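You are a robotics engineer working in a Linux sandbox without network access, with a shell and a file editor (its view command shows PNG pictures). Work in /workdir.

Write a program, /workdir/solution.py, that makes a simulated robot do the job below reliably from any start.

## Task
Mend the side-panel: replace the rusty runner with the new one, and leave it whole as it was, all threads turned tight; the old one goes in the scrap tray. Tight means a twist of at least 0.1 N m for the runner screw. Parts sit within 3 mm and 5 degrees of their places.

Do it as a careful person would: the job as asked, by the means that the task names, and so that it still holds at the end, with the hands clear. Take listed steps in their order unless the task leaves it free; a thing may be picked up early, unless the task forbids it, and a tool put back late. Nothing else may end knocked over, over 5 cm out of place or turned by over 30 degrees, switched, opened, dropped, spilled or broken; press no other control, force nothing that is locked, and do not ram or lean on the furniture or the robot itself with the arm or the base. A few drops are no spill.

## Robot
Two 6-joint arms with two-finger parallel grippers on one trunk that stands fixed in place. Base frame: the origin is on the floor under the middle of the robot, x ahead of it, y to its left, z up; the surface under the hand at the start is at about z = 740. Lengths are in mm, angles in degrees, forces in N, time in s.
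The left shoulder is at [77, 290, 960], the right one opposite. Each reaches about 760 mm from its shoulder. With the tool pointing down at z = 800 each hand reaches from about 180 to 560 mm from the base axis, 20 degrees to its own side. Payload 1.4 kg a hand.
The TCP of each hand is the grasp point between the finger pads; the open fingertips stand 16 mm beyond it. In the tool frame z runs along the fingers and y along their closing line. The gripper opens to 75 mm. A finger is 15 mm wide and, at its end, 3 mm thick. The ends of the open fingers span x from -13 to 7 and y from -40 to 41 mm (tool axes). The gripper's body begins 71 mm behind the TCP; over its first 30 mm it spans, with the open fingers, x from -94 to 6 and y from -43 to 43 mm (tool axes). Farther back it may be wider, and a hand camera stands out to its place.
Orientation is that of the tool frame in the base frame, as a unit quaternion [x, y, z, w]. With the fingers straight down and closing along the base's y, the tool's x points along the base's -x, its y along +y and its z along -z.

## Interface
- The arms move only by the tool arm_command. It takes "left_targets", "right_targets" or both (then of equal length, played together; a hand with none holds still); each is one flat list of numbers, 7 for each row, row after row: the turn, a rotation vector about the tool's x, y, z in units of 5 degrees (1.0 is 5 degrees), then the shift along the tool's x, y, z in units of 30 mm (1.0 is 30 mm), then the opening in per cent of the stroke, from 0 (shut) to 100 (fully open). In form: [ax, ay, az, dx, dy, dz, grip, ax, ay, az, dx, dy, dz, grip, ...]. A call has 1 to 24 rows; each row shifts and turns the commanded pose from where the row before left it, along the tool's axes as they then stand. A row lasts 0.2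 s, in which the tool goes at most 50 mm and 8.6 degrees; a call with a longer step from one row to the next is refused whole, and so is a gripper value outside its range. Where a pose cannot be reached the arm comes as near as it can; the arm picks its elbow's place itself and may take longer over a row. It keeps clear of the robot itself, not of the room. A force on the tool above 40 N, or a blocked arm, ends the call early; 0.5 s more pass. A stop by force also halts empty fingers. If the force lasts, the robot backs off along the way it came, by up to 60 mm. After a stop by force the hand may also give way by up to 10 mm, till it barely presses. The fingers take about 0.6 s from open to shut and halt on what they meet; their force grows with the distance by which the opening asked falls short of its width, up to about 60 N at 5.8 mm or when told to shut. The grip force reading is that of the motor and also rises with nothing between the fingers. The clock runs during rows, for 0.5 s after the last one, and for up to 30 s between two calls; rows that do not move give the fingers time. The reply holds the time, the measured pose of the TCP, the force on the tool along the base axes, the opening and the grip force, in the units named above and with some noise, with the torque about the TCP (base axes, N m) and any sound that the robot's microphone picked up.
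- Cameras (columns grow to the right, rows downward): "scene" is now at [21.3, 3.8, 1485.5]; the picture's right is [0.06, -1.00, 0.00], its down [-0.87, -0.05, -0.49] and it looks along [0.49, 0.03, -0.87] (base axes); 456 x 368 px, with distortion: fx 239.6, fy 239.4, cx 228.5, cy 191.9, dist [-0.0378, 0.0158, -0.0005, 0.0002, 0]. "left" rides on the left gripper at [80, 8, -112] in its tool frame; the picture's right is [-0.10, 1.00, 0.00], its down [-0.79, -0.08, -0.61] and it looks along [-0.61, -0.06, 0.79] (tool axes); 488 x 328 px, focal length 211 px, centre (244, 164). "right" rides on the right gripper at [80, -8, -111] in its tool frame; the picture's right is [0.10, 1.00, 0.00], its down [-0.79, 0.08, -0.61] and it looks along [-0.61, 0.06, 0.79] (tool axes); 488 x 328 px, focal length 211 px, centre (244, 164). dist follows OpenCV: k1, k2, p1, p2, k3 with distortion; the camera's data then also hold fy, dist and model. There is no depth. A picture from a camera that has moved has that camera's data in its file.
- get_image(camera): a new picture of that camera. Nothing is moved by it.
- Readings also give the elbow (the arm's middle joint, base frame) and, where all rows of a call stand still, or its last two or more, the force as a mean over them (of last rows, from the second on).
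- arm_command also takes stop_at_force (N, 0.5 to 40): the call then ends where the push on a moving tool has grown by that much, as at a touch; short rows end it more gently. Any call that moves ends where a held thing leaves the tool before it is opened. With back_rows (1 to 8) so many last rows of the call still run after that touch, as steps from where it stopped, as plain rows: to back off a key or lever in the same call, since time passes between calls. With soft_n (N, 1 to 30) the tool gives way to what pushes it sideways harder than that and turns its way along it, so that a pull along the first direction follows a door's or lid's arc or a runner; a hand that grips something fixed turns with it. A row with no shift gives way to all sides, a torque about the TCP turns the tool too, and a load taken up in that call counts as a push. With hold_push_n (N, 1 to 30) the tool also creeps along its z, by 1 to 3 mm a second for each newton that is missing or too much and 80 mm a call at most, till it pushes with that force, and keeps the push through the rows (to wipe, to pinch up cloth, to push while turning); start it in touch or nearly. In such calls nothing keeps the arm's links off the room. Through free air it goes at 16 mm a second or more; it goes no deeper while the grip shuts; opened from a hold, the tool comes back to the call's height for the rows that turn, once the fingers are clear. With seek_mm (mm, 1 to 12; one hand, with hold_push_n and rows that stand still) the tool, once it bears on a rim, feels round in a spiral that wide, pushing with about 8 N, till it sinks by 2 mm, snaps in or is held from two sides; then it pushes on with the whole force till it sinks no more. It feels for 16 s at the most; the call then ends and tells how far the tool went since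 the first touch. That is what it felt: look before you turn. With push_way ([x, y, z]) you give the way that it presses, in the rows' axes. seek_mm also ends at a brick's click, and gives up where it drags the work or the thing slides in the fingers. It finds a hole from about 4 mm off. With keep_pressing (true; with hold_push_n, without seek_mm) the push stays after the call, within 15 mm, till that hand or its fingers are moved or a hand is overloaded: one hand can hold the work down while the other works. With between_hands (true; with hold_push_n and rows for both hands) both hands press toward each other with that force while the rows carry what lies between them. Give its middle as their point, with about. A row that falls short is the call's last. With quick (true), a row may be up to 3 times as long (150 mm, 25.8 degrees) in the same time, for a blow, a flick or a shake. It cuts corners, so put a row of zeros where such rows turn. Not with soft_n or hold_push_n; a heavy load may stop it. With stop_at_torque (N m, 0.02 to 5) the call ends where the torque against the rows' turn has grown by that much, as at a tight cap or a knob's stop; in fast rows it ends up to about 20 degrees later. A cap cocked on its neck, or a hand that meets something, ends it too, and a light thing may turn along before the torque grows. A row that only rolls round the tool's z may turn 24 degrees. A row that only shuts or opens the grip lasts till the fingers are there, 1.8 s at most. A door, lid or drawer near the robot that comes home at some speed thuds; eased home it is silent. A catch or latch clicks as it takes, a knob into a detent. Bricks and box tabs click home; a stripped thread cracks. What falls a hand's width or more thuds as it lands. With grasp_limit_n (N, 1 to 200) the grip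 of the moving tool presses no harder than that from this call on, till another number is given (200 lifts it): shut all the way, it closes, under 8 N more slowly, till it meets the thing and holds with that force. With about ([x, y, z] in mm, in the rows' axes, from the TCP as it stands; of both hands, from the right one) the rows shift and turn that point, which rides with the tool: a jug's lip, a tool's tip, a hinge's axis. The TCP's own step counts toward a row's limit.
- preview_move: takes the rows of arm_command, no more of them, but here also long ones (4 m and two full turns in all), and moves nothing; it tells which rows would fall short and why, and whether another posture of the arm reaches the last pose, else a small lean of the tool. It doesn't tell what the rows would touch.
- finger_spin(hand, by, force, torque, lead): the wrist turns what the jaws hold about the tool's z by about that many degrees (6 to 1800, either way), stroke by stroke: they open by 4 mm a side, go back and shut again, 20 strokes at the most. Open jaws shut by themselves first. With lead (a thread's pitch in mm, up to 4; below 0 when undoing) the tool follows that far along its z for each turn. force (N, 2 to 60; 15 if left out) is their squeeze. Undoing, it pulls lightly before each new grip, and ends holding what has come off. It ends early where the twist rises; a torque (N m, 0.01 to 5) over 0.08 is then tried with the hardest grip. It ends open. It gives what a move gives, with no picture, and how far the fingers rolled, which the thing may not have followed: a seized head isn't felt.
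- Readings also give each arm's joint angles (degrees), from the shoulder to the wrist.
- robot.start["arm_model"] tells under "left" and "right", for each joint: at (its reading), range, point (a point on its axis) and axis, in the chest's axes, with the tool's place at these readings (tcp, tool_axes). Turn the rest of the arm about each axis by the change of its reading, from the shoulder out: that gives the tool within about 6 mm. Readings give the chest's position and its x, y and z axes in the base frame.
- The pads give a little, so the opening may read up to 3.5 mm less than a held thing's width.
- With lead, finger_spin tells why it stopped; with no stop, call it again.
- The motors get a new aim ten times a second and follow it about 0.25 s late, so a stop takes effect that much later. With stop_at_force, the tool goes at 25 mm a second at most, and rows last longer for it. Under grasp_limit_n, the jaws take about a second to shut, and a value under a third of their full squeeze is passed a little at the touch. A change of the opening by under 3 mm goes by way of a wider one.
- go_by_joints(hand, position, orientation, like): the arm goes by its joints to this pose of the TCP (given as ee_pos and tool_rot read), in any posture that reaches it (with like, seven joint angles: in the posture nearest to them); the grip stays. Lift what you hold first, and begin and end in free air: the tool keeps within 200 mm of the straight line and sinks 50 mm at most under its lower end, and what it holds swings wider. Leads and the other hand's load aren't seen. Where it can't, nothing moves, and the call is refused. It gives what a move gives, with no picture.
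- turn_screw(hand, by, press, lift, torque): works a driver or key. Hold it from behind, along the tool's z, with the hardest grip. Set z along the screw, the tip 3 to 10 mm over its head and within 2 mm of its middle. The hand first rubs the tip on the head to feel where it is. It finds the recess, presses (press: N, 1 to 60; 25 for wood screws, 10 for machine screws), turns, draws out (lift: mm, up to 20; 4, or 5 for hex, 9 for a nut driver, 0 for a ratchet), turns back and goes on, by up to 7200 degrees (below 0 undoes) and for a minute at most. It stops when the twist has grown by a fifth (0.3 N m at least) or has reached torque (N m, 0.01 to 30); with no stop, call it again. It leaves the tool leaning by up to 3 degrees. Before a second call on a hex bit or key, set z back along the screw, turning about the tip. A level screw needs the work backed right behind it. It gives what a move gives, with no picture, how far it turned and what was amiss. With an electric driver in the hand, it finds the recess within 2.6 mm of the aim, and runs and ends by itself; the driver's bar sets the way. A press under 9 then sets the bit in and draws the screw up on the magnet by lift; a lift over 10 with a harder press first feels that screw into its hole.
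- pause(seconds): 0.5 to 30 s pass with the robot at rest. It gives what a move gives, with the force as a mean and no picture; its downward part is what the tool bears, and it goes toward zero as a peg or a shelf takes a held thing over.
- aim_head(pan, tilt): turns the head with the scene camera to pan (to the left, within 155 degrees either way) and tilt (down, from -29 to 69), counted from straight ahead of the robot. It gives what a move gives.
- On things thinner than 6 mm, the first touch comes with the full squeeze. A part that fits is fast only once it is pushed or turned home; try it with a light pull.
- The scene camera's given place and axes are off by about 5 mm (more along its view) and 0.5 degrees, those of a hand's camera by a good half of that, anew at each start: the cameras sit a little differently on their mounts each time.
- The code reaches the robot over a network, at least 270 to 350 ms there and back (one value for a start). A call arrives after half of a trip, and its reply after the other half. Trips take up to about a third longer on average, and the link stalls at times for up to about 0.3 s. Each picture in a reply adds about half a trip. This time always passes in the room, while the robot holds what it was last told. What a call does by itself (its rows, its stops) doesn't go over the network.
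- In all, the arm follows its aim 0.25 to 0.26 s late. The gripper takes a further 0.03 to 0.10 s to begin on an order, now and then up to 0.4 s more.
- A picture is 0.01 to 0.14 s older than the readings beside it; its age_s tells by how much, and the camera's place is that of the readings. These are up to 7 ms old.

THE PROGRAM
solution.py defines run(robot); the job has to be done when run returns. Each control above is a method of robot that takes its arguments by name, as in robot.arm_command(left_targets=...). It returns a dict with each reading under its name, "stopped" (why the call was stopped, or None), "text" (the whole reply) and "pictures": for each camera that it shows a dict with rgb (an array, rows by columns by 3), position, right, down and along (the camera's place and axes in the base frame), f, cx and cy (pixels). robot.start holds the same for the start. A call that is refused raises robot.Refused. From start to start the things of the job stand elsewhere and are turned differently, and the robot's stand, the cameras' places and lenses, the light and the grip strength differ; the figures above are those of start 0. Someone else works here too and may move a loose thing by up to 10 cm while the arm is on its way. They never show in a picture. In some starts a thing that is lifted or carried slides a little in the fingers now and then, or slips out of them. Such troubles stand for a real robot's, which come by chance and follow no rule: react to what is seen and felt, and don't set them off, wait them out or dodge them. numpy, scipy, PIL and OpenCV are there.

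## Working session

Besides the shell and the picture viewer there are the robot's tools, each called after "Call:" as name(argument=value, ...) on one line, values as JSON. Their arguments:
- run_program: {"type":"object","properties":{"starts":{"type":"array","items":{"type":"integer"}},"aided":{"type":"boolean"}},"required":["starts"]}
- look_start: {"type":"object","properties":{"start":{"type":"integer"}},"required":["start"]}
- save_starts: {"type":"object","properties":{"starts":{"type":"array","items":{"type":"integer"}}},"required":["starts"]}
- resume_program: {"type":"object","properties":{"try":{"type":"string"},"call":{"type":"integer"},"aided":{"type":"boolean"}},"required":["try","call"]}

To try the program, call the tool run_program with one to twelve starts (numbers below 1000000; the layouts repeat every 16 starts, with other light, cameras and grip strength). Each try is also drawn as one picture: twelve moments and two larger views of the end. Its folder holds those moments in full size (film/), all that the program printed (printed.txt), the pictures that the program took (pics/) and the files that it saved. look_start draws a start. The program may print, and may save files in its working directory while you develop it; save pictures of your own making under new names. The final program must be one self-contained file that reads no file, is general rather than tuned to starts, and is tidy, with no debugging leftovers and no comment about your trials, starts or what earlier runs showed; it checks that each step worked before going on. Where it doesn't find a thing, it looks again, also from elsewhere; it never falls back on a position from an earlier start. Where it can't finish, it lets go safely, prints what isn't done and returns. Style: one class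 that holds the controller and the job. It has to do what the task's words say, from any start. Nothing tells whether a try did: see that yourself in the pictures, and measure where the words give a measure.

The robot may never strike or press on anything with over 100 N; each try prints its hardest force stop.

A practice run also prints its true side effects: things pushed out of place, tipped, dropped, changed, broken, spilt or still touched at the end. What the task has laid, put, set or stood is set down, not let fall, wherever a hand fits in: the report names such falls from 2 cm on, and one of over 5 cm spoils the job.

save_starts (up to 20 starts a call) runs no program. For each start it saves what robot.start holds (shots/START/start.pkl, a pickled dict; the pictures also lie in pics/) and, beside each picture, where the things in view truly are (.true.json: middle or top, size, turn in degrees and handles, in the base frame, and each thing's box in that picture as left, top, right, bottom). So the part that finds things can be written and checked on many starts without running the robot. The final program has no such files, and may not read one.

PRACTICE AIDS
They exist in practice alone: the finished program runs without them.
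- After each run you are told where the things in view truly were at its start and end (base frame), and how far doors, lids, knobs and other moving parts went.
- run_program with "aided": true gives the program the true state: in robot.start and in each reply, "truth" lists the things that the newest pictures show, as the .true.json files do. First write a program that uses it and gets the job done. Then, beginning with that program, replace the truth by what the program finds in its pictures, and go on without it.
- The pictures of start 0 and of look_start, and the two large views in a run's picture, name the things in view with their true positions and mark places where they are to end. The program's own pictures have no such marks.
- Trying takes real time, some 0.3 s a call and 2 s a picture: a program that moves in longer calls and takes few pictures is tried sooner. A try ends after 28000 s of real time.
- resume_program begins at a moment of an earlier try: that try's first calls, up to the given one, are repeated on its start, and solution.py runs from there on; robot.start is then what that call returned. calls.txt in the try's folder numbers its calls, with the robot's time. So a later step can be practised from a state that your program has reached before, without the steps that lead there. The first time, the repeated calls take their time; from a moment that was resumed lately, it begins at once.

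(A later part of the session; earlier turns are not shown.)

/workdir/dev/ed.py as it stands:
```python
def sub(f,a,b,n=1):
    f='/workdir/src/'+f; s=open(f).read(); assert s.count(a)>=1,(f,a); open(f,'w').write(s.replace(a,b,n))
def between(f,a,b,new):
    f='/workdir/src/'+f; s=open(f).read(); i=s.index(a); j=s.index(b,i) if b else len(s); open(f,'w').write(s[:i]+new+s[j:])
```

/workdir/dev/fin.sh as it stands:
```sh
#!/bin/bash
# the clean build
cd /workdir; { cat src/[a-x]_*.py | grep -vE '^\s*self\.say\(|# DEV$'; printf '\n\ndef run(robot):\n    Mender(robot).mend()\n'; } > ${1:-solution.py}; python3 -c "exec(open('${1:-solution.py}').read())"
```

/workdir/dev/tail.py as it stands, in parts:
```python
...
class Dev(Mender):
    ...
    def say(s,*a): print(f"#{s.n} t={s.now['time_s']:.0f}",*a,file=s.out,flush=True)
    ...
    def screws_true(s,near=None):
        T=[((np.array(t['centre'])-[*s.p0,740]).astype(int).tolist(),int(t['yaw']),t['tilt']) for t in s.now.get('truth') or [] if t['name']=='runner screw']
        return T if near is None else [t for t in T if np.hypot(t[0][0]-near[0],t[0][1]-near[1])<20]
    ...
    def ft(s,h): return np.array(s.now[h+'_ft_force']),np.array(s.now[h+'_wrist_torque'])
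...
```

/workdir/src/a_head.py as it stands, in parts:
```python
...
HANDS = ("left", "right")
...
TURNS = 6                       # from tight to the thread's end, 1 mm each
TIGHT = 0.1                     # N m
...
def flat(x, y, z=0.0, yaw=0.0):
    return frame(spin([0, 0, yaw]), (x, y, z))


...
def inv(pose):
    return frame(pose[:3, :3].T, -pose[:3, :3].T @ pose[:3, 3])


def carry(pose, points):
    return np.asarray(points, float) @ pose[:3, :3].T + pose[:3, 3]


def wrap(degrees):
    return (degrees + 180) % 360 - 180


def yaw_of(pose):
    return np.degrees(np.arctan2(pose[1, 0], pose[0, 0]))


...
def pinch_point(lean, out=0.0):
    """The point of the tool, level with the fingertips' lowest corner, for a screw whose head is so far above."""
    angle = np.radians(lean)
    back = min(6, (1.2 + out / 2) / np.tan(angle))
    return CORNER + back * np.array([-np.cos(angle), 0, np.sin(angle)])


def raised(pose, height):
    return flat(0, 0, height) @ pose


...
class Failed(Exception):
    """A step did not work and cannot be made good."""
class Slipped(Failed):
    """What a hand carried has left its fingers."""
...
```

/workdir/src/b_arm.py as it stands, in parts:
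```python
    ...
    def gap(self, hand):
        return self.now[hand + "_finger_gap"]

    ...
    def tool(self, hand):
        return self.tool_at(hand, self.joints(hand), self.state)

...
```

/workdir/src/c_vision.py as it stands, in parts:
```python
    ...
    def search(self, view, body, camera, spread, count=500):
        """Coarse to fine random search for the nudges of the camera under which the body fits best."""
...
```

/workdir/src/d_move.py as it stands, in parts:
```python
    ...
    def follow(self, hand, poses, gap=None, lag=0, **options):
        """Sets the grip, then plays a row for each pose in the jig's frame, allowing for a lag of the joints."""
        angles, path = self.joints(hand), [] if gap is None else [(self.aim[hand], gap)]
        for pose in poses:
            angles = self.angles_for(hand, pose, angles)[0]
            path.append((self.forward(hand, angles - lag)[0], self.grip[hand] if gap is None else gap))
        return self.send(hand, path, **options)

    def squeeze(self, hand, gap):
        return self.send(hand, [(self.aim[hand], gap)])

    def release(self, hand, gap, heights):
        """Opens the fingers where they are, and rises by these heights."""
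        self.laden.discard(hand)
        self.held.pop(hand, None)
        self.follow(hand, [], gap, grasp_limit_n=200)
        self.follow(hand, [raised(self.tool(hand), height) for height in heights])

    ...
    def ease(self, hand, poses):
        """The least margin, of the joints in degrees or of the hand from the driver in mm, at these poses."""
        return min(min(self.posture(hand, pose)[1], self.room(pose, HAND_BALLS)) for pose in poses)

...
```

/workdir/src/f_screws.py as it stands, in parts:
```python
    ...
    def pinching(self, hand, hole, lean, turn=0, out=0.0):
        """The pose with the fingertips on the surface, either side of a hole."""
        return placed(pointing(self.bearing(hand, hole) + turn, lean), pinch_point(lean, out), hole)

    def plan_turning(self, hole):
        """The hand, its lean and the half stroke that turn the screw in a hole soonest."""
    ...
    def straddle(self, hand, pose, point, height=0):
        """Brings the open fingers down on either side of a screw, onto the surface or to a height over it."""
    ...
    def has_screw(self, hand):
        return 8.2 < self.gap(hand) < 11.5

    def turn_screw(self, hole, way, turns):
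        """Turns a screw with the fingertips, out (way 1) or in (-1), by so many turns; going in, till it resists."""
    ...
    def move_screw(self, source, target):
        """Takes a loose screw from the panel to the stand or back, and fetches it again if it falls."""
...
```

```bash
cd /workdir; grep -h "SOUND" runs/029_*/out.txt; for d in runs/029_*; do echo $d; grep -E "WRING" $d/out.txt | python3 -c "
import sys,re,ast
for l in sys.stdin:
    p=l.split('WRING')[1].split(None,3); o=eval(p[3].replace('np.True_','True').replace('np.False_','False'))
    print('  ',p[0].ljust(4),p[1],p[2].ljust(3),o[0],' '.join('%s:%02d%s'%(a[0] if a else '?',t*100,'' if r else '!') for a,t,r in o[1:]))
"; done; grep -h -B6 -A4 "passed its limit" runs/029_*/out.txt | cut -c1-220
```

```text
runs/029_start101
   25   14 100 [22] 75:28 94:26 94:36 94:26
   9.5  14 100 [37] 85:23 102:27 102:18 112:11
   25   14 100 [32] 87:22 88:27 89:36 88:35
   9.5  14 100 [45] 61:13 110:10 119:21 121:26
   25   14 100 [29] 86:37 87:38 88:30 88:28
   9.5  14 100 [20] 95:19 95:23 98:13 99:19
   25   14 100 [25] 35:38 88:30 91:25 91:28
   9.5  14 100 [87] 112:25 111:-1! 112:30 117:28
   25   14 100 [16] 89:24 94:25 100:33 100:28
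   9.5  14 100 [65] 99:41 116:15 118:21 121:19
   25   14 100 [100] 101:34 100:33 100:33 100:27
   9.5  14 100 [91] 105:26 120:22 124:12 127:25
runs/029_start109
   25   14 100 [17] 67:23 78:20 79:17 80:22
   9.5  14 100 [66] 86:18 86:12 88:22 88:24
   25   14 100 [71] 73:18 79:21 79:15 80:16
   9.5  14 100 [43] 91:22 91:27 92:26 91:28
   25   14 70  [29] 68:17 68:15 69:14 74:17 76:15 76:11
   9.5  14 70  [79] 79:14 79:21 83:21 83:26 83:30 84:26
   25   14 70  [83] 83:28 83:23 84:26 85:23 86:21 86:26
   9.5  14 70  [76] 76:20 76:15 75:23 75:15 75:16 75:19
   25   28 70  [21] 28:-2! 29:20 54:18 54:15 54:19 54:26
   9.5  28 70  [71] 71:19 71:-7! 72:-2! 74:08 74:-2! 75:15
   25   28 70  [63] 64:20 64:00! 68:24 68:00! 69:22 69:-2!
   9.5  28 70  [69] 70:11 70:-1! 72:13 71:-3! 75:09 75:-4!
runs/029_start29
   25   14 100 [34] 78:17 79:20 79:06 81:20
   9.5  14 100 [36] 65:17 65:19 72:18 93:33
   25   14 100 [86] 87:21 87:21 87:16 88:16
   9.5  14 100 [75] 83:10 84:18 86:22 88:19
   25   14 70  [24] 60:36 63:13 65:02 66:15 66:20 66:21
   9.5  14 70  [43] 44:20 75:14 75:13 75:17 75:16 74:13
   25   14 70  [62] 67:17 68:17 69:17 70:18 72:14 71:15
   9.5  14 70  [48] 76:09 76:11 77:24 78:15 79:08 79:13
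   25   28 70  [28] 29:23 29:-4! 68:32 68:00! 68:16 68:-12!
   9.5  23 55  [46] 49:28 49:00! 48:23 48:-1! 77:08 76:-4! 76:10 76:02!
   25   23 55  [78] 78:19 78:-3! 79:20 79:-3! 79:20 79:24 79:-3! 80:21
   9.5  23 55  [78] 78:11 79:15 79:12 79:13 78:-2! 79:08 78:-3! 81:21
runs/029_start61
   25   14 100 [6] 74:19 75:19 76:20 77:18
   9.5  14 100 [67] 67:23 74:16 87:16 90:17
   25   14 100 [75] 77:20 77:17 78:20 81:08
   9.5  14 100 [75] 76:15 76:17 85:23 86:15
   25   14 70  [5] 54:30 54:28 61:21 66:-1 66:07 66:10
   9.5  14 70  [60] 87:20 87:24 86:26 86:28 86:23 86:15
   25   14 70  [86] 87:22 86:01! 87:27 87:25 87:19 86:25
   9.5  14 70  [84] 86:16 86:18 86:20 86:22 86:24 88:17
   25   23 55  [76] 76:11 76:03! 79:17 79:-3! 86:14 86:-1! 87:20 87:-1!
   9.5  28 70  [61] 74:15 74:-4! 74:19 73:-4! 75:00! 75:06
   25   28 70  [72] 72:18 72:-1! 71:13 71:-2! 73:02! 73:11!
   9.5  28 70  [25] 27:-3! 92:18 92:-6! 92:11 92:14 92:20
runs/029_start74
   25   23 55  [12] 76:32 75:36 76:28 75:01! 75:31 75:32 75:34 75:37
   9.5  23 55  [48] 51:13 51:-4! 69:22 70:27 69:-1! 69:28 69:-4! 70:22
   25   23 55  [63] 68:31 68:01! 68:27 68:37 68:11 68:-3! 68:28 68:30
   9.5  23 55  [49] 50:09 50:15 50:19 51:13 51:13 51:15 51:-4! 52:18
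   25   14 100 [24] 97:23 98:16 99:16 100:17
   9.5  14 100 [94] 94:24 93:33 95:28 95:38
   25   14 100 [56] 91:31 93:23 94:25 95:18
   9.5  14 100 [76] 77:25 85:21 103:15 107:28
   25   14 100 [5] 91:20 105:19 106:17 110:03
   9.5  14 100 [83] 83:19 83:31 125:28 125:28
   25   14 100 [119] 120:20 120:19 121:19 121:-2!
   9.5  14 100 [85] 124:27 125:19 126:31 128:31
runs/029_start77
   25   14 100 [37] 78:22 81:19 82:21 82:16
   9.5  14 100 [39] 83:19 83:07 82:18 83:15
   25   14 100 [62] 70:05 73:20 73:19 76:23
   9.5  14 100 [57] 58:17 80:15 80:21 80:13
   25   14 70  [26] 75:15 75:13 76:13 76:15 76:11 76:00
   9.5  14 70  [65] 65:23 70:16 70:09 70:11 70:13 70:06
   25   14 70  [42] 74:06 74:17 75:13 76:16 76:18 76:08
   9.5  14 70  [75] 75:23 76:13 76:10 76:08 76:13 76:14
   25   28 70  [31] 31:-4! 32:23 47:01 49:17 50:20 56:25
   9.5  28 70  [30] 77:13 76:-2! 77:13 77:-2! 79:13 79:-5!
   25   28 70  [59] 65:33 64:-5! 65:34 65:00! 65:25 65:-5!
   9.5  28 70  [23] 29:20 29:00! 31:23 31:-1! 72:14 72:-5!
runs/029_start90
   25   23 55  [25] 72:30 72:34 72:30 72:-1! 71:35 71:36 71:27 71:13!
   9.5  23 55  [73] 73:31 73:37 73:-5! 73:27 72:32 72:23 72:-22! 72:30
   25   23 55  [84] 84:26 84:21 84:-2! 86:28 87:23 88:23 88:21 87:-3!
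   9.5  23 55  [46] 62:26 62:-5! 63:11 63:18 63:25 63:-2! 99:16 102:19
   25   14 100 [30] 73:31 73:31 78:30 78:31
   9.5  14 100 [42] 55:27 55:23 77:34 81:28
   25   14 100 [88] 88:35 91:32 92:27 94:32
   9.5  14 100 [85] 85:27 97:27 102:16 104:22
   25   14 100 [40] 91:09 100:23 104:13 105:16
   9.5  14 100 [57] 58:27 88:31 110:28 111:26
   25   14 100 [88] 88:26 88:27 91:16 91:18
   9.5  14 100 [94] 126:39 125:28 126:30 126:37
runs/029_start97
   25   14 100 [12] 38:36 92:17 93:19 92:23
   9.5  14 100 [46] 106:21 108:20 109:19 113:22
   25   14 100 [96] 97:12 98:05 98:11 98:15
   9.5  14 100 [82] 84:18 86:15 92:18 92:21
   25   14 100 [27] 74:31 80:31 88:15 88:17
   9.5  14 100 [70] 87:22 88:26 91:28 91:22
   25   14 100 [77] 77:19 77:21 84:20 84:23
   9.5  14 100 [47] 98:22 103:38 102:28 104:26
   25   14 100 [43] 90:31 94:33 97:38 104:19
   9.5  14 100 [72] 83:14 87:08 113:10 157:07
   25   14 100 [146] 147:35 147:28 147:28 147:27
   9.5  14 100 [140] 141:23 142:30 143:24 145:27
#439 t=1063 STOPPED stopped in row 4 (left hand): the torque grew by the amount asked; the commanded pose is now the measured one
#439 t=1063 stroke 469 9.0 [-1.   1.5 -2.4] [([-25, 105, 25], -166, 0)]
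#442 t=1069    lag [ 0.13  0.37 -2.35  2.05  1.09  1.42] [ 1.6  -2.64 -3.15 -0.63 -0.07 -0.52]
#444 t=1073    lag [ 0.19 -0.15 -1.78  1.51  1.06  1.27] [-0.15 -2.1  -3.21  0.17 -0.26 -0.15]
#445 t=1076    lag [ 0.19 -0.17 -1.6   1.5   1.3   1.33] [ 0.04  0.19 -0.69 -0.18 -0.22 -0.08]
#445 t=1076   settled 2 0.43
#450 t=1090 STOPPED stopped in row 4 (left hand): the force on the tool passed its limit at 40 N (the readings are from after the 
#452 t=1097    lag [ 0.2  -0.84 -0.37  0.53  0.59  0.1 ] [ 1.69  0.05 -1.17  0.65  0.26  1.08]
#454 t=1100    lag [ 0.28 -0.72 -0.62  0.77  0.87  0.28] [ 0.54 -0.06 -0.62  0.06 -0.07  0.35]
#454 t=1100   settled 1 0.73
#458 t=1109 STOPPED stopped in row 6 (left hand): the held thing left the tool; the commanded pose is now the measured one
--
#110 t=255    lag [ 0.23 -1.59  0.37 -0.03  0.35  0.33] [ 0.01 -0.14 -0.67  0.1  -0.01 -0.21]
#112 t=259    lag [ 0.24 -1.16 -0.54  0.69  0.2   0.3 ] [-0.58  0.14  0.03 -0.28  0.01  0.04]
#112 t=259   settled 1 0.59
#114 t=263 stroke 108 9.0 [-1.9 -1.3  1.4] [([-25, -85, 25], -131, 0)]
#115 t=265    back [-0.16  3.21  1.17] -3.2 [ 0.05 -0.96  0.  ] True
#116 t=267 stroke 108 0.0 [-3.6 -2.9  1.1] [([-25, -85, 25], -131, 0)]
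#117 t=269 STOPPED stopped in row 3 (right hand): the force on the tool passed its limit at 40 N (the readings are from after the
#117 t=269    back [ 6.3   1.4  -0.57] -1.6 [-1.45 -1.38  0.  ] False
#119 t=276    lag [ 0.24 -0.54 -0.58  0.59  0.39  0.82] [ 2.77  1.03  4.49 -0.37  0.42  0.71]
#121 t=279    lag [ 0.21 -0.76  0.06  0.23  0.41  0.72] [ 2.25  1.01  2.39 -0.17  0.21  0.22]
#122 t=282    lag [ 0.22 -0.93 -0.84  0.59  0.5   0.88] [-2.76 -2.38 -3.62  0.53 -0.22  0.01]
```

```bash
cd /workdir && python3 - <<'E'
import re,glob,numpy as np
R=[]
for d in sorted(glob.glob('runs/02[5689]_*')):
    lean=None;last=None
    for l in open(d+'/out.txt'):
        m=re.search(r' turning (\w+) (\d+) (\d+)',l)
        if m: lean=int(m[2]); last=None; continue
        m=re.search(r'back \[(.*?)\] (\S+) \[.*?\] (\w+)',l)
        if m: last=([float(x) for x in m[1].split()],float(m[2]),m[3]=='True'); continue
        m=re.search(r'stroke (\S+) (\S+) \[.*?\] \[\(\[-?\d+, -?\d+, (\d+)\]',l)
        if m:
            ok=8.2<float(m[2])<11.5
            if last and last[2]: R.append((lean,int(m[3]),last[0][2],last[1],np.sqrt(max(0,last[0][0]**2+last[0][1]**2-last[1]**2)),ok,1))
            else: R.append((lean,int(m[3]),0,0,0,ok,0))
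            last=None
R=np.array(R,float)
for lean in (14,18,23,28):
    for low in (1,0):
        for q in (0,1):
            s=R[(R[:,0]==lean)&((R[:,1]<=25)==low)&(R[:,6]==q)]
            if len(s): print(lean,'low' if low else 'high','quick' if q else 'straddle',len(s),'missed',int((1-s[:,5]).sum()))
np.set_printoptions(precision=1,suppress=True,linewidth=200)
for lean in (14,23,28):
    s=R[(R[:,0]==lean)&(R[:,1]<=25)&(R[:,6]==1)]
    print(lean,'missed z,along,across'); print(s[s[:,5]==0][:,2:5].T)
    print(' ok z pct',np.percentile(s[s[:,5]==1][:,2],[0,10,50,90,100]),'along',np.percentile(s[s[:,5]==1][:,3],[0,10,50,90,100]))
E
grep -h UNDONE runs/029_start109/out.txt runs/029_start74/out.txt| cut -c1-80
```

```text
14 low straddle 225 missed 0
14 low quick 184 missed 4
14 high straddle 246 missed 0
14 high quick 1097 missed 4
18 high straddle 1 missed 0
18 high quick 3 missed 0
23 low straddle 63 missed 1
23 low quick 21 missed 12
23 high straddle 13 missed 0
23 high quick 49 missed 0
28 low straddle 45 missed 5
28 low quick 16 missed 10
28 high straddle 29 missed 0
28 high quick 46 missed 1
14 missed z,along,across
[[-0.6 -0.6  0.  -0.7]
 [ 0.4 -3.4  1.3  0.5]
 [ 1.6  0.5  0.5  2.1]]
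 ok z pct [-2.  -1.  -0.3  0.3  0.6] along [-4.3 -3.1 -0.1  2.4  4.3]
23 missed z,along,across
[[-0.1 -0.3 -0.2  0.1  0.5  1.2 -0.3  1.   0.7 -0.2 -0.5  0.3]
 [-2.8 -3.3 -0.6 -0.5 -0.7 -3.2  0.5 -1.5 -1.3 -3.2 -3.5 -3.5]
 [ 1.1  0.5  2.5  1.6  0.6  0.3  0.7  0.2  0.8  0.7  1.3  2.5]]
 ok z pct [-1.1 -0.5  0.2  1.   1.2] along [-2.6 -2.1 -0.5  0.5  1.2]
28 missed z,along,across
[[-1.2  1.5 -0.5  0.1 -0.3  0.3  0.2  1.1 -1.8 -0.1]
 [-3.9 -0.6 -3.4  2.3 -4.  -0.3 -3.   0.4 -3.9 -2.3]
 [ 1.8  0.1  0.5  0.6  1.6  1.3  0.1  0.   0.4  0.8]]
 ok z pct [-1.4 -1.2 -0.6 -0.4 -0.4] along [-1.1 -1.1 -0.3  0.6  0.6]
#30 t=75 UNDONE [([-25, -85, 27], -31, 0)]
#67 t=175 UNDONE [([-25, -85, 26], 25, 0)]
#115 t=307 UNDONE [([-25, -85, 26], 47, 0)]
#163 t=429 UNDONE [([-25, -85, 26], 25, 0)]
#213 t=563 UNDONE [([-25, 10, 27], 19, 0)]
#257 t=672 UNDONE [([-25, 10, 25], -162, 0)]
#305 t=792 UNDONE [([-25, 10, 25], -171, 0)]
#357 t=908 UNDONE [([-25, 10, 25], -152, 0)]
#410 t=1046 UNDONE [([-25, 105, 27], 2, 0)]
#498 t=1255 UNDONE [([-25, 105, 26], 114, 0)]
#586 t=1465 UNDONE [([-25, 105, 26], -59, 0)]
#656 t=1623 UNDONE [([-25, 105, 25], -150, 0)]
#31 t=74 UNDONE [([-25, -85, 27], -19, 0)]
#108 t=249 UNDONE [([-25, -85, 26], -23, 0)]
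#209 t=482 UNDONE [([-25, -85, 26], -12, 0)]
#302 t=681 UNDONE [([-25, -85, 25], -156, 0)]
#368 t=840 UNDONE [([-25, 10, 27], -1, 0)]
#410 t=956 UNDONE [([-25, 10, 25], 177, 0)]
#452 t=1065 UNDONE [([-25, 10, 25], -145, 0)]
#495 t=1165 UNDONE [([-25, 10, 25], -166, 0)]
#541 t=1282 UNDONE [([-25, 105, 27], -49, 0)]
#574 t=1370 UNDONE [([-25, 105, 25], -174, 0)]
#617 t=1480 UNDONE [([-25, 105, 25], 151, 0)]
#660 t=1579 UNDONE [([-25, 105, 25], -177, 0)]
```

```bash
cd /workdir && python3 - <<'E'
import sys; sys.path.insert(0,'dev')
from ed import *
between('f_screws.py','    def plan_turning','    def plan_carrying','''    def plan_turning(self, hole):
        """The hand, its lean and the half stroke for the screw in a hole; long strokes and upright fingers are best."""
        ways = sorted(product(range(100, 39, -10), (14, 18, 23, 28)), key=lambda way: 5 * way[1] - way[0])
        for least, (half, lean) in product((8, 0, -5), ways):
            margins = {hand: self.ease(hand, [self.pinching(hand, hole, lean, turn) for turn in (-half, 0, half)])
                       for hand in HANDS}
            if max(margins.values()) > least:
                return max(margins, key=margins.get), lean, half
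        raise Failed("a screw is out of reach")

''')
between('f_screws.py','    def turn_screw','    def rehearse','''    def turn_screw(self, hole, way, turns):
        """Turns a screw with the fingertips by so many turns, out (way 1) or in (-1).

        Going in, only those strokes count that end on the seated head with more than the twist asked:
        the pads then slip, and each facet of the head that they pass draws the screw a little tighter.
        """
        hand, lean, half = self.plan_turning(hole)
        self.say("turning", hand, lean, half)
        left, spare = 360 * turns, 360 * (self.screws[hole] + 4)
        fix, trim, ready, misses = np.zeros(3), 0, False, 0
        while misses < 5 and spare > 0:
            out = self.screws[hole]
            point, first = pinch_point(lean, out), self.pinching(hand, hole, lean, -way * half, out)
            if not ready:
                self.straddle(hand, first, point)
            self.squeeze(hand, 0)
            angle, done = min(2 * half, left + 15) if way > 0 else 2 * half - trim, 0
            stroke = [raised(self.pinching(hand, hole, lean, way * (turn - half), out), -6)
                      for turn in np.linspace(0, angle, int(angle / 25) + 2)]
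            if self.has_screw(hand):
                before = self.tool(hand)
                self.follow(hand, stroke[1:], quick=True)
                done = wrap(way * yaw_of(self.tool(hand) @ inv(before)) - half) + half
            self.say("stroke", round(done), self.gap(hand), self.ft(hand)[1][2], round(left), self.screws_true(hole))
            if done < 10 or not self.has_screw(hand):
                self.release(hand, 20, (10, 25))
                ready, misses = False, misses + 1
                continue
            self.screws[hole], misses = float(np.clip(out + way * done / 360, 0, TURNS)), 0
            if way > 0 or (self.screws[hole] < 1 and self.now[hand + "_wrist_torque"][2] > TIGHT):
                left -= done
            else:                       # a reading depends on where on a facet the stroke ends
                spare, trim = spare - done, (trim + 17) % 45 * (out == 0)
            if left <= 0:
                self.squeeze(hand, 20)
                return
            back = stroke[:max(1, round(done / angle * (len(stroke) - 1)))][::-1]
            back = [flat(*fix * (k + 1) / len(back)) @ pose for k, pose in enumerate(back)]
            if lean > 20 and self.screws[hole] < 1:     # so low a head is only caught from above
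                self.release(hand, 20, (10, 25))
                self.follow(hand, [raised(pose, 31) for pose in back], quick=True)
                ready = False
                continue
            stopped = self.follow(hand, back, 20, quick=True)
            miss = carry(self.tool(hand), point) - hole
            fix[:2] -= 0.3 * np.clip(miss[:2], -5, 5)
            along = miss @ flat(0, 0, 0, yaw_of(first))[:3, 0]
            ready = not stopped and miss[2] < 1.2 + self.screws[hole] / 2 and abs(along) < 4.5
            self.say("   back", miss, round(along, 1), fix, ready)
        raise Slipped("the fingers keep losing a screw's head" if misses else "a screw does not come tight")

    def undo_screw(self, hole):
        try:
            self.turn_screw(hole, 1, TURNS + 0.35 - self.screws[hole])
        except Slipped:                 # one that is all but out may have toppled, and is then looked for
            if self.screws[hole] < TURNS - 1:
                raise

    def tighten_screw(self, hole, spare):
        """Turns a screw home till it is tight; if it isn't in its hole, it is first fetched."""
        self.move_screw(spare, hole)
        try:
            self.turn_screw(hole, -1, 2.4)
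        except Slipped:
            del self.screws[hole]
            raise

''')
E
grep -n "nip\|TIGHT" src/*.py; sed -n '/def turn_screw/,/def undo_screw/p' src/f_screws.py | awk 'length>120'
```

```text
src/a_head.py:33:TIGHT = 0.1                     # N m
src/f_screws.py:67:            if way > 0 or (self.screws[hole] < 1 and self.now[hand + "_wrist_torque"][2] > TIGHT):
```

```bash
cd /workdir && python3 - <<'E'
import sys; sys.path.insert(0,'dev')
from ed import *
between('f_screws.py','    def turn_screw','    def undo_screw','''    def turn_screw(self, hole, way, turns):
        """Turns a screw with the fingertips by so many turns, out (way 1) or in (-1).

        Going in, only those strokes count that end on the seated head with more than the twist asked:
        the pads then slip, and each facet of the head that they pass draws the screw a little tighter.
        """
        hand, lean, half = self.plan_turning(hole)
        self.say("turning", hand, lean, half)
        left, idle = 360 * turns, 360 * (self.screws[hole] + 5)
        fix, trim, ready, misses = np.zeros(3), 0, False, 0
        while misses < 5 and idle > 0:
            out = self.screws[hole]
            point, first = pinch_point(lean, out), self.pinching(hand, hole, lean, -way * half, out)
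            angle, done = min(2 * half, left + 15) if way > 0 else 2 * half - trim, 0
            stroke = [raised(self.pinching(hand, hole, lean, way * (turn - half), out), -6)
                      for turn in np.linspace(0, angle, int(angle / 25) + 2)]
            if not ready:
                self.straddle(hand, first, point)
            self.squeeze(hand, 0)
            if self.has_screw(hand):
                before = self.tool(hand)
                self.follow(hand, stroke[1:], quick=True)
                done = wrap(way * yaw_of(self.tool(hand) @ inv(before)) - half) + half
            self.say("stroke", round(done), self.gap(hand), self.ft(hand)[1][2], round(left), self.screws_true(hole))
            misses = 0 if done > 10 and self.has_screw(hand) else misses + 1
            if not misses:
                self.screws[hole] = float(np.clip(out + way * done / 360, 0, TURNS))
                if way > 0 or (self.screws[hole] < 1 and self.now[hand + "_wrist_torque"][2] > TIGHT):
                    left -= done
                else:                   # the twist that is read depends on where on a facet the stroke ends
                    idle, trim = idle - done, (trim + 17) % 45 * (out == 0)
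            if left <= 0:
                self.squeeze(hand, 20)
                return
            if misses or (lean > 20 and self.screws[hole] < 1):     # leaning fingers catch a low head only from above
                self.release(hand, 20, (10, 25))
                ready = False
                continue
            back = stroke[:max(1, round(done / angle * (len(stroke) - 1)))][::-1]
            back = [flat(*fix * (k + 1) / len(back)) @ pose for k, pose in enumerate(back)]
            stopped = self.follow(hand, back, 20, quick=True)
            miss = carry(self.tool(hand), point) - hole
            fix[:2] -= 0.3 * np.clip(miss[:2], -5, 5)
            along = miss @ flat(0, 0, 0, yaw_of(first))[:3, 0]
            ready = not stopped and miss[2] < 1.2 + self.screws[hole] / 2 and abs(along) < 4.5
            self.say("   back", miss, round(along, 1), fix, ready)
        raise Slipped("the fingers keep losing a screw's head" if misses else "a screw does not come tight")

''')
E
cat > dev/tq2.py <<'E'
import sys,re,glob,numpy as np
F=[]
for d in sorted(glob.glob(f'/workdir/runs/{sys.argv[1]}_*')):
    T=open(d+'/out.txt').read()
    for part in T.split('=== STAGE')[1:]:
        if not part.startswith(' tighten'): continue
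        tot=0;last=None;seq=[]
        for m in re.finditer(r'stroke (\S+) (\S+) (\S+) (\S+) \[(?:\(\[.*?\], (-?\d+),)?',part):
            e,gap,tq=float(m[1]),float(m[2]),float(m[3])
            if m[5] is None: seq.append((None,tq,gap)); tot+=0; continue
            y=int(m[5])
            if last is None: tot=e
            else:
                c=(last-y)%360
                tot+=c if c<e+40 else c-360
            last=y; seq.append((round(tot-2160),tq,gap))
        plan=re.search(r'turning (.*)',part)
        print(d[-3:],part[13:18],plan and plan[1].ljust(13),' '.join('%s:%02d%s'%(a,t*100,'' if 8.2<g<11.5 else '!') for a,t,g in seq if a is None or a>-250 or t>0.1 or not 8.2<g<11.5))
        F.append(round(tot-2160))
print(sorted(F))
E
dev/fin.sh /tmp/clean.py; awk 'length>120' /tmp/clean.py; dev/mk.sh e19
```

```text
(no output)
```

Call:
run_program(starts=[109,77,125,141,106,74,122,97,101,102,111,103], aided=true)

```text
start 109: the program ran to its end; ended at 1085 s after 499 calls; force stops 0; side effects: none; picture: runs/030_start109/film.png
truly, at the start (base frame, mm): runner middle [611.0, -330.0, 746.0], turned -4.0 degrees; rusty runner middle [515.0, -70.0, 773.0], turned -90.0 degrees; scrap tray top [522.0, 280.0, 744.0], turned 7.0 degrees; oak side-panel middle [540.0, -70.0, 766.0], turned -90.0 degrees; cross screwdriver middle [547.0, -458.0, 755.0], turned -35.0 degrees; scrap tray middle [522.0, 280.0, 754.0], turned 7.0 degrees
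truly, at the end (base frame, mm): runner middle [515.0, -70.0, 779.0], turned -90.0 degrees; runner screw middle [515.0, 35.0, 773.0], turned 23.0 degrees; runner screw middle [515.0, -60.0, 777.0], turned -44.0 degrees; rusty runner middle [532.0, 279.0, 750.0], turned 6.0 degrees; scrap tray top [522.0, 280.0, 744.0], turned 7.0 degrees; cross screwdriver middle [547.0, -458.0, 755.0], turned -35.0 degrees; scrap tray middle [522.0, 280.0, 754.0], turned 7.0 degrees; left side arm middle [355.0, 741.0, 765.0], turned 156.0 degrees
truly, parts that move: electric cross screwdriver shaft turns from 0 (shut) to 360 (open) degrees: -0 at the start, -0 to -0 on the way, -0 at the end; way bar (green end pushed in: it drives in; red: o slides from -5 (shut) to 5 (open) mm: -5 at the start, -5 to -5 on the way, -5 at the end
Could not tighten the first screw: the jig and the panel no longer look as they should.
Could not tighten the first screw: the jig and the panel no longer look as they should.
Could not tighten the first screw: the jig and the panel no longer look as they should.
Not done: tighten the first screw, tighten the second screw, tighten the third screw, take the hands away.
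real s 1617

start 77: the program ran to its end; ended at 1289 s after 636 calls; force stops 0; side effects: none; picture: runs/030_start77/film.png
truly, at the start (base frame, mm): runner middle [611.0, -330.0, 746.0], turned -4.0 degrees; rusty runner middle [515.0, -70.0, 773.0], turned -90.0 degrees; scrap tray top [522.0, 280.0, 744.0], turned 7.0 degrees; oak side-panel middle [540.0, -70.0, 766.0], turned -90.0 degrees; scrap tray middle [522.0, 280.0, 754.0], turned 7.0 degrees; electric cross screwdriver middle [700.0, -147.0, 899.0], turned -112.0 degrees; cross screwdriver middle [547.0, -458.0, 755.0], turned -35.0 degrees; tool block middle [699.0, -147.0, 775.0], turned -112.0 degrees
truly, at the end (base frame, mm): runner middle [515.0, -70.0, 773.0], turned -90.0 degrees; runner screw middle [515.0, 35.0, 765.0], turned -127.0 degrees; runner screw middle [515.0, -60.0, 765.0], turned -105.0 degrees; runner screw middle [515.0, -155.0, 765.0], turned -168.0 degrees; rusty runner middle [523.0, 281.0, 750.0], turned 10.0 degrees; scrap tray top [522.0, 280.0, 744.0], turned 7.0 degrees; cross screwdriver middle [547.0, -458.0, 755.0], turned -35.0 degrees; scrap tray middle [522.0, 280.0, 754.0], turned 7.0 degrees; left side arm middle [355.0, 741.0, 765.0], turned 156.0 degrees
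truly, parts that move: electric cross screwdriver shaft turns from 0 (shut) to 360 (open) degrees: -0 at the start, -0 to -0 on the way, -0 at the end; way bar (green end pushed in: it drives in; red: o slides from -5 (shut) to 5 (open) mm: -5 at the start, -5 to -5 on the way, -5 at the end
The side-panel is mended.
real s 2030

start 125: the program ran to its end; ended at 1325 s after 669 calls; force stops 0; side effects: none; picture: runs/030_start125/film.png
truly, at the start (base frame, mm): runner middle [611.0, -330.0, 746.0], turned -4.0 degrees; rusty runner middle [515.0, -70.0, 773.0], turned -90.0 degrees; scrap tray middle [522.0, 280.0, 754.0], turned 7.0 degrees; cross screwdriver middle [547.0, -458.0, 755.0], turned -35.0 degrees; oak side-panel middle [540.0, -70.0, 766.0], turned -90.0 degrees
truly, at the end (base frame, mm): runner middle [515.0, -70.0, 773.0], turned -90.0 degrees; runner screw middle [515.0, 35.0, 765.0], turned -37.0 degrees; runner screw middle [515.0, -60.0, 765.0], turned -23.0 degrees; runner screw middle [515.0, -155.0, 765.0], turned 180.0 degrees; rusty runner middle [528.0, 284.0, 750.0], turned 6.0 degrees; scrap tray top [522.0, 280.0, 744.0], turned 7.0 degrees; cross screwdriver middle [547.0, -458.0, 755.0], turned -35.0 degrees; scrap tray middle [522.0, 280.0, 754.0], turned 7.0 degrees; left side arm middle [355.0, 741.0, 765.0], turned 156.0 degrees
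truly, parts that move: way bar (green end pushed in: it drives in; red: o slides from -5 (shut) to 5 (open) mm: -5 at the start, -5 to -5 on the way, -5 at the end; electric cross screwdriver shaft turns from 0 (shut) to 360 (open) degrees: -0 at the start, -0 to -0 on the way, -0 at the end
Looking for the new runner: the right hand lost what it carried.
The side-panel is mended.
real s 2059

start 141: the program ran to its end; ended at 1502 s after 712 calls; force stops 0; side effects: none; picture: runs/030_start141/film.png
truly, at the start (base frame, mm): runner middle [611.0, -330.0, 746.0], turned -4.0 degrees; rusty runner middle [515.0, -70.0, 773.0], turned -90.0 degrees; scrap tray top [522.0, 280.0, 744.0], turned 7.0 degrees; oak side-panel middle [540.0, -70.0, 766.0], turned -90.0 degrees; electric cross screwdriver middle [700.0, -147.0, 899.0], turned -112.0 degrees; scrap tray middle [522.0, 280.0, 754.0], turned 7.0 degrees; cross screwdriver middle [547.0, -458.0, 755.0], turned -35.0 degrees
truly, at the end (base frame, mm): runner middle [514.0, -69.0, 780.0], turned -89.0 degrees; runner screw middle [512.0, 37.0, 777.0], turned -99.0 degrees; runner screw middle [513.0, -58.0, 773.0], turned -54.0 degrees; runner screw middle [515.0, -153.0, 769.0], turned -65.0 degrees; rusty runner middle [524.0, 280.0, 750.0], turned 6.0 degrees; scrap tray top [522.0, 280.0, 744.0], turned 7.0 degrees; cross screwdriver middle [547.0, -458.0, 755.0], turned -35.0 degrees; scrap tray middle [522.0, 280.0, 754.0], turned 7.0 degrees; left side arm middle [355.0, 741.0, 765.0], turned 156.0 degrees
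truly, parts that move: electric cross screwdriver shaft turns from 0 (shut) to 360 (open) degrees: -0 at the start, -0 to -0 on the way, -0 at the end; way bar (green end pushed in: it drives in; red: o slides from -5 (shut) to 5 (open) mm: -5 at the start, -5 to -5 on the way, -5 at the end
Could not tighten the third screw: the jig and the panel no longer look as they should.
Could not tighten the third screw: the jig and the panel no longer look as they should.
Could not tighten the third screw: the jig and the panel no longer look as they should.
Not done: tighten the third screw, take the hands away.
real s 2325

start 106: the program ran to its end; ended at 1456 s after 713 calls; force stops 0; side effects: none; picture: runs/030_start106/film.png
truly, at the start (base frame, mm): runner middle [537.0, -171.0, 746.0], turned -4.0 degrees; rusty runner middle [515.0, 80.0, 773.0], turned -90.0 degrees; scrap tray top [519.0, 415.0, 744.0], turned 23.0 degrees; oak side-panel middle [540.0, 80.0, 766.0], turned -90.0 degrees; scrap tray middle [519.0, 415.0, 754.0], turned 23.0 degrees; cross screwdriver middle [531.0, -293.0, 755.0], turned 7.0 degrees; electric cross screwdriver middle [666.0, -66.0, 899.0], turned -99.0 degrees; way bar (green end pushed in: it drives in; red: o middle [670.0, -67.0, 848.0], slid to -5.0 (shut -5.0, open 5.0); electric cross screwdriver shaft middle [665.0, -66.0, 795.0], turned to -0.0 degrees (shut 0.0, open 360.0); tool block middle [665.0, -66.0, 775.0], turned -100.0 degrees
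truly, at the end (base frame, mm): runner middle [515.0, 80.0, 773.0], turned -90.0 degrees; runner screw middle [515.0, 185.0, 765.0], turned 158.0 degrees; rusty runner middle [522.0, 418.0, 750.0], turned 22.0 degrees; scrap tray top [519.0, 415.0, 744.0], turned 23.0 degrees; scrap tray middle [519.0, 415.0, 754.0], turned 23.0 degrees; cross screwdriver middle [531.0, -293.0, 755.0], turned 7.0 degrees
truly, parts that move: way bar (green end pushed in: it drives in; red: o slides from -5 (shut) to 5 (open) mm: -5 at the start, -5 to -5 on the way, -5 at the end; electric cross screwdriver shaft turns from 0 (shut) to 360 (open) degrees: -0 at the start, -0 to -0 on the way, -0 at the end
The side-panel is mended.
real s 2165

start 74: the program ran to its end; ended at 1405 s after 692 calls; force stops 0; side effects: none; picture: runs/030_start74/film.png
truly, at the start (base frame, mm): runner middle [537.0, -171.0, 746.0], turned -4.0 degrees; rusty runner middle [515.0, 80.0, 773.0], turned -90.0 degrees; cross screwdriver middle [531.0, -293.0, 755.0], turned 7.0 degrees; oak side-panel middle [540.0, 80.0, 766.0], turned -90.0 degrees; scrap tray middle [519.0, 415.0, 754.0], turned 23.0 degrees
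truly, at the end (base frame, mm): runner middle [516.0, 80.0, 773.0], turned -90.0 degrees; runner screw middle [515.0, 185.0, 765.0], turned 162.0 degrees; rusty runner middle [520.0, 417.0, 750.0], turned 23.0 degrees; scrap tray top [519.0, 415.0, 744.0], turned 23.0 degrees; scrap tray middle [519.0, 415.0, 754.0], turned 23.0 degrees; cross screwdriver middle [531.0, -293.0, 755.0], turned 7.0 degrees
truly, parts that move: way bar (green end pushed in: it drives in; red: o slides from -5 (shut) to 5 (open) mm: -5 at the start, -5 to -5 on the way, -5 at the end; electric cross screwdriver shaft turns from 0 (shut) to 360 (open) degrees: -0 at the start, -0 to -0 on the way, -0 at the end
The side-panel is mended.
real s 2166

start 122: the program ran to its end; ended at 1436 s after 704 calls; force stops 0; side effects: none; picture: runs/030_start122/film.png
truly, at the start (base frame, mm): runner middle [537.0, -171.0, 746.0], turned -4.0 degrees; rusty runner middle [515.0, 80.0, 773.0], turned -90.0 degrees; cross screwdriver middle [531.0, -293.0, 755.0], turned 7.0 degrees; scrap tray middle [519.0, 415.0, 754.0], turned 23.0 degrees; oak side-panel middle [540.0, 80.0, 766.0], turned -90.0 degrees
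truly, at the end (base frame, mm): runner middle [515.0, 80.0, 773.0], turned -90.0 degrees; runner screw middle [515.0, 185.0, 765.0], turned 162.0 degrees; rusty runner middle [520.0, 418.0, 750.0], turned 22.0 degrees; scrap tray top [519.0, 415.0, 744.0], turned 23.0 degrees; scrap tray middle [519.0, 415.0, 754.0], turned 23.0 degrees; cross screwdriver middle [531.0, -293.0, 755.0], turned 7.0 degrees
truly, parts that move: way bar (green end pushed in: it drives in; red: o slides from -5 (shut) to 5 (open) mm: -5 at the start, -5 to -5 on the way, -5 at the end; electric cross screwdriver shaft turns from 0 (shut) to 360 (open) degrees: -0 at the start, -0 to -0 on the way, -0 at the end
The side-panel is mended.
real s 2140

start 97: the program ran to its end; ended at 1207 s after 559 calls; force stops 0; side effects: none; picture: runs/030_start97/film.png
truly, at the start (base frame, mm): runner middle [475.0, -277.0, 746.0], turned -4.0 degrees; rusty runner middle [415.0, -20.0, 773.0], turned -90.0 degrees; scrap tray top [429.0, 306.0, 744.0], turned -7.0 degrees; oak side-panel middle [440.0, -20.0, 766.0], turned -90.0 degrees; electric cross screwdriver middle [576.0, -147.0, 899.0], turned -84.0 degrees; scrap tray middle [429.0, 306.0, 754.0], turned -7.0 degrees; tool block middle [575.0, -147.0, 775.0], turned -84.0 degrees; cross screwdriver middle [424.0, -392.0, 755.0], turned 5.0 degrees
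truly, at the end (base frame, mm): runner middle [415.0, -20.0, 773.0], turned -90.0 degrees; runner screw middle [415.0, 85.0, 765.0], turned 174.0 degrees; runner screw middle [415.0, -105.0, 765.0], turned -162.0 degrees; rusty runner middle [430.0, 304.0, 750.0], turned -6.0 degrees; scrap tray top [429.0, 306.0, 744.0], turned -7.0 degrees; cross screwdriver middle [424.0, -392.0, 755.0], turned 5.0 degrees; scrap tray middle [429.0, 306.0, 754.0], turned -7.0 degrees; left side arm middle [255.0, 791.0, 765.0], turned 156.0 degrees; electric cross screwdriver middle [576.0, -147.0, 899.0], turned -84.0 degrees
truly, parts that move: way bar (green end pushed in: it drives in; red: o slides from -5 (shut) to 5 (open) mm: -5 at the start, -5 to -5 on the way, -5 at the end; electric cross screwdriver shaft turns from 0 (shut) to 360 (open) degrees: -0 at the start, -0 to -0 on the way, -0 at the end
The side-panel is mended.
real s 1965

start 101: the program ran to its end; ended at 1317 s after 569 calls; force stops 0; side effects: none; picture: runs/030_start101/film.png
truly, at the start (base frame, mm): runner middle [465.0, -309.0, 746.0], turned 7.0 degrees; rusty runner middle [465.0, -70.0, 773.0], turned -90.0 degrees; scrap tray top [512.0, 288.0, 744.0], turned 13.0 degrees; oak side-panel middle [490.0, -70.0, 766.0], turned -90.0 degrees; electric cross screwdriver middle [649.0, -185.0, 899.0], turned -110.0 degrees; cross screwdriver middle [411.0, -433.0, 755.0], turned 6.0 degrees; tool block middle [648.0, -185.0, 775.0], turned -110.0 degrees; scrap tray middle [512.0, 288.0, 754.0], turned 13.0 degrees
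truly, at the end (base frame, mm): runner middle [465.0, -70.0, 773.0], turned -90.0 degrees; runner screw middle [465.0, 35.0, 765.0], turned 127.0 degrees; runner screw middle [465.0, -155.0, 765.0], turned 178.0 degrees; rusty runner middle [513.0, 287.0, 750.0], turned 14.0 degrees; scrap tray top [512.0, 288.0, 744.0], turned 13.0 degrees; cross screwdriver middle [411.0, -433.0, 755.0], turned 6.0 degrees; scrap tray middle [512.0, 288.0, 754.0], turned 13.0 degrees; left side arm middle [305.0, 741.0, 765.0], turned 156.0 degrees; right side arm middle [459.0, 742.0, 765.0], turned 28.0 degrees
truly, parts that move: electric cross screwdriver shaft turns from 0 (shut) to 360 (open) degrees: -0 at the start, -0 to -0 on the way, -0 at the end; way bar (green end pushed in: it drives in; red: o slides from -5 (shut) to 5 (open) mm: -5 at the start, -5 to -5 on the way, -5 at the end
Looking for the new runner: the right hand lost what it carried.
The side-panel is mended.
real s 2020

start 102: the program ran to its end; ended at 1230 s after 571 calls; force stops 0; side effects: none; picture: runs/030_start102/film.png
truly, at the start (base frame, mm): runner middle [462.0, -306.0, 746.0], turned 7.0 degrees; runner screw middle [465.0, -60.0, 765.0], turned -90.0 degrees; runner screw middle [465.0, -155.0, 765.0], turned -90.0 degrees; rusty runner middle [465.0, -70.0, 773.0], turned -90.0 degrees; scrap tray top [520.0, 283.0, 744.0], turned -22.0 degrees; oak side-panel middle [490.0, -70.0, 766.0], turned -90.0 degrees; electric cross screwdriver middle [658.0, -118.0, 899.0], turned -76.0 degrees; electric cross screwdriver shaft middle [657.0, -118.0, 795.0], turned to -0.0 degrees (shut 0.0, open 360.0); scrap tray middle [520.0, 283.0, 754.0],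 turned -22.0 degrees; tool block middle [657.0, -118.0, 775.0], turned -76.0 degrees; cross screwdriver middle [609.0, -418.0, 755.0], turned -2.0 degrees
truly, at the end (base frame, mm): runner middle [465.0, -69.0, 773.0], turned -90.0 degrees; runner screw middle [465.0, 35.0, 765.0], turned 168.0 degrees; runner screw middle [465.0, -155.0, 765.0], turned -162.0 degrees; rusty runner middle [523.0, 285.0, 750.0], turned -22.0 degrees; scrap tray top [520.0, 283.0, 744.0], turned -22.0 degrees; scrap tray middle [520.0, 283.0, 754.0], turned -22.0 degrees; left side arm middle [305.0, 741.0, 765.0], turned 156.0 degrees; cross screwdriver middle [609.0, -418.0, 755.0], turned -2.0 degrees; right side arm middle [459.0, 742.0, 765.0], turned 28.0 degrees
truly, parts that move: electric cross screwdriver shaft turns from 0 (shut) to 360 (open) degrees: -0 at the start, -0 to -0 on the way, -0 at the end; way bar (green end pushed in: it drives in; red: o slides from -5 (shut) to 5 (open) mm: -5 at the start, -5 to -5 on the way, -5 at the end
The side-panel is mended.
real s 1954

start 111: the program ran to its end; ended at 1170 s after 532 calls; force stops 0; side effects: none; picture: runs/030_start111/film.png
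truly, at the start (base frame, mm): runner middle [451.0, -337.0, 746.0], turned -10.0 degrees; runner screw middle [415.0, -205.0, 765.0], turned -90.0 degrees; rusty runner middle [415.0, -120.0, 773.0], turned -90.0 degrees; scrap tray top [424.0, 207.0, 744.0], turned -4.0 degrees; scrap tray middle [424.0, 207.0, 754.0], turned -4.0 degrees; oak side-panel middle [440.0, -120.0, 766.0], turned -90.0 degrees; cross screwdriver middle [393.0, -464.0, 755.0], turned 9.0 degrees; electric cross screwdriver middle [639.0, -100.0, 899.0], turned -58.0 degrees; tool block middle [638.0, -101.0, 775.0], turned -58.0 degrees
truly, at the end (base frame, mm): runner middle [415.0, -120.0, 773.0], turned -90.0 degrees; runner screw middle [415.0, -15.0, 765.0], turned 139.0 degrees; runner screw middle [415.0, -110.0, 765.0], turned 152.0 degrees; runner screw middle [415.0, -205.0, 765.0], turned -121.0 degrees; rusty runner middle [425.0, 207.0, 750.0], turned -2.0 degrees; scrap tray top [424.0, 207.0, 744.0], turned -4.0 degrees; cross screwdriver middle [393.0, -464.0, 755.0], turned 9.0 degrees; left side arm middle [255.0, 691.0, 765.0], turned 156.0 degrees; scrap tray middle [424.0, 207.0, 754.0], turned -4.0 degrees; right side arm middle [409.0, 692.0, 765.0], turned 28.0 degrees; oak side-panel middle [440.0, -120.0, 766.0], turned -90.0 degrees
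truly, parts that move: way bar (green end pushed in: it drives in; red: o slides from -5 (shut) to 5 (open) mm: -5 at the start, -5 to -5 on the way, -5 at the end; electric cross screwdriver shaft turns from 0 (shut) to 360 (open) degrees: -0 at the start, -0 to -0 on the way, -0 at the end
The side-panel is mended.
real s 1993

start 103: the program ran to its end; ended at 1100 s after 523 calls; force stops 0; side effects: none; picture: runs/030_start103/film.png
truly, at the start (base frame, mm): runner middle [494.0, -149.0, 746.0], turned -5.0 degrees; runner screw middle [415.0, 185.0, 765.0], turned -90.0 degrees; runner screw middle [415.0, 90.0, 765.0], turned -90.0 degrees; runner screw middle [415.0, -5.0, 765.0], turned -90.0 degrees; rusty runner middle [415.0, 80.0, 773.0], turned -90.0 degrees; scrap tray top [439.0, 456.0, 744.0], turned 8.0 degrees; cross screwdriver middle [372.0, -262.0, 755.0], turned 2.0 degrees; oak side-panel middle [440.0, 80.0, 766.0], turned -90.0 degrees; scrap tray middle [439.0, 456.0, 754.0], turned 8.0 degrees; electric cross screwdriver middle [587.0, -6.0, 899.0], turned -108.0 degrees; way bar (green end pushed in: it drives in; red: o middle [592.0, -8.0, 848.0], slid to -5.0 (shut -5.0, open 5.0); electric cross screwdriver shaft middle [587.0, -6.0, 795.0], turned to -0.0 degrees (shut 0.0, open 360.0); tool block middle [586.0, -6.0, 775.0], turned -108.0 degrees
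truly, at the end (base frame, mm): runner middle [415.0, 80.0, 773.0], turned -90.0 degrees; runner screw middle [415.0, 185.0, 765.0], turned -58.0 degrees; rusty runner middle [438.0, 457.0, 750.0], turned 10.0 degrees; scrap tray top [439.0, 456.0, 744.0], turned 8.0 degrees; cross screwdriver middle [372.0, -262.0, 755.0], turned 2.0 degrees; scrap tray middle [439.0, 456.0, 754.0], turned 8.0 degrees
truly, parts that move: way bar (green end pushed in: it drives in; red: o slides from -5 (shut) to 5 (open) mm: -5 at the start, -5 to -5 on the way, -5 at the end; electric cross screwdriver shaft turns from 0 (shut) to 360 (open) degrees: -0 at the start, -0 to -0 on the way, -0 at the end
The side-panel is mended.
real s 1835
```

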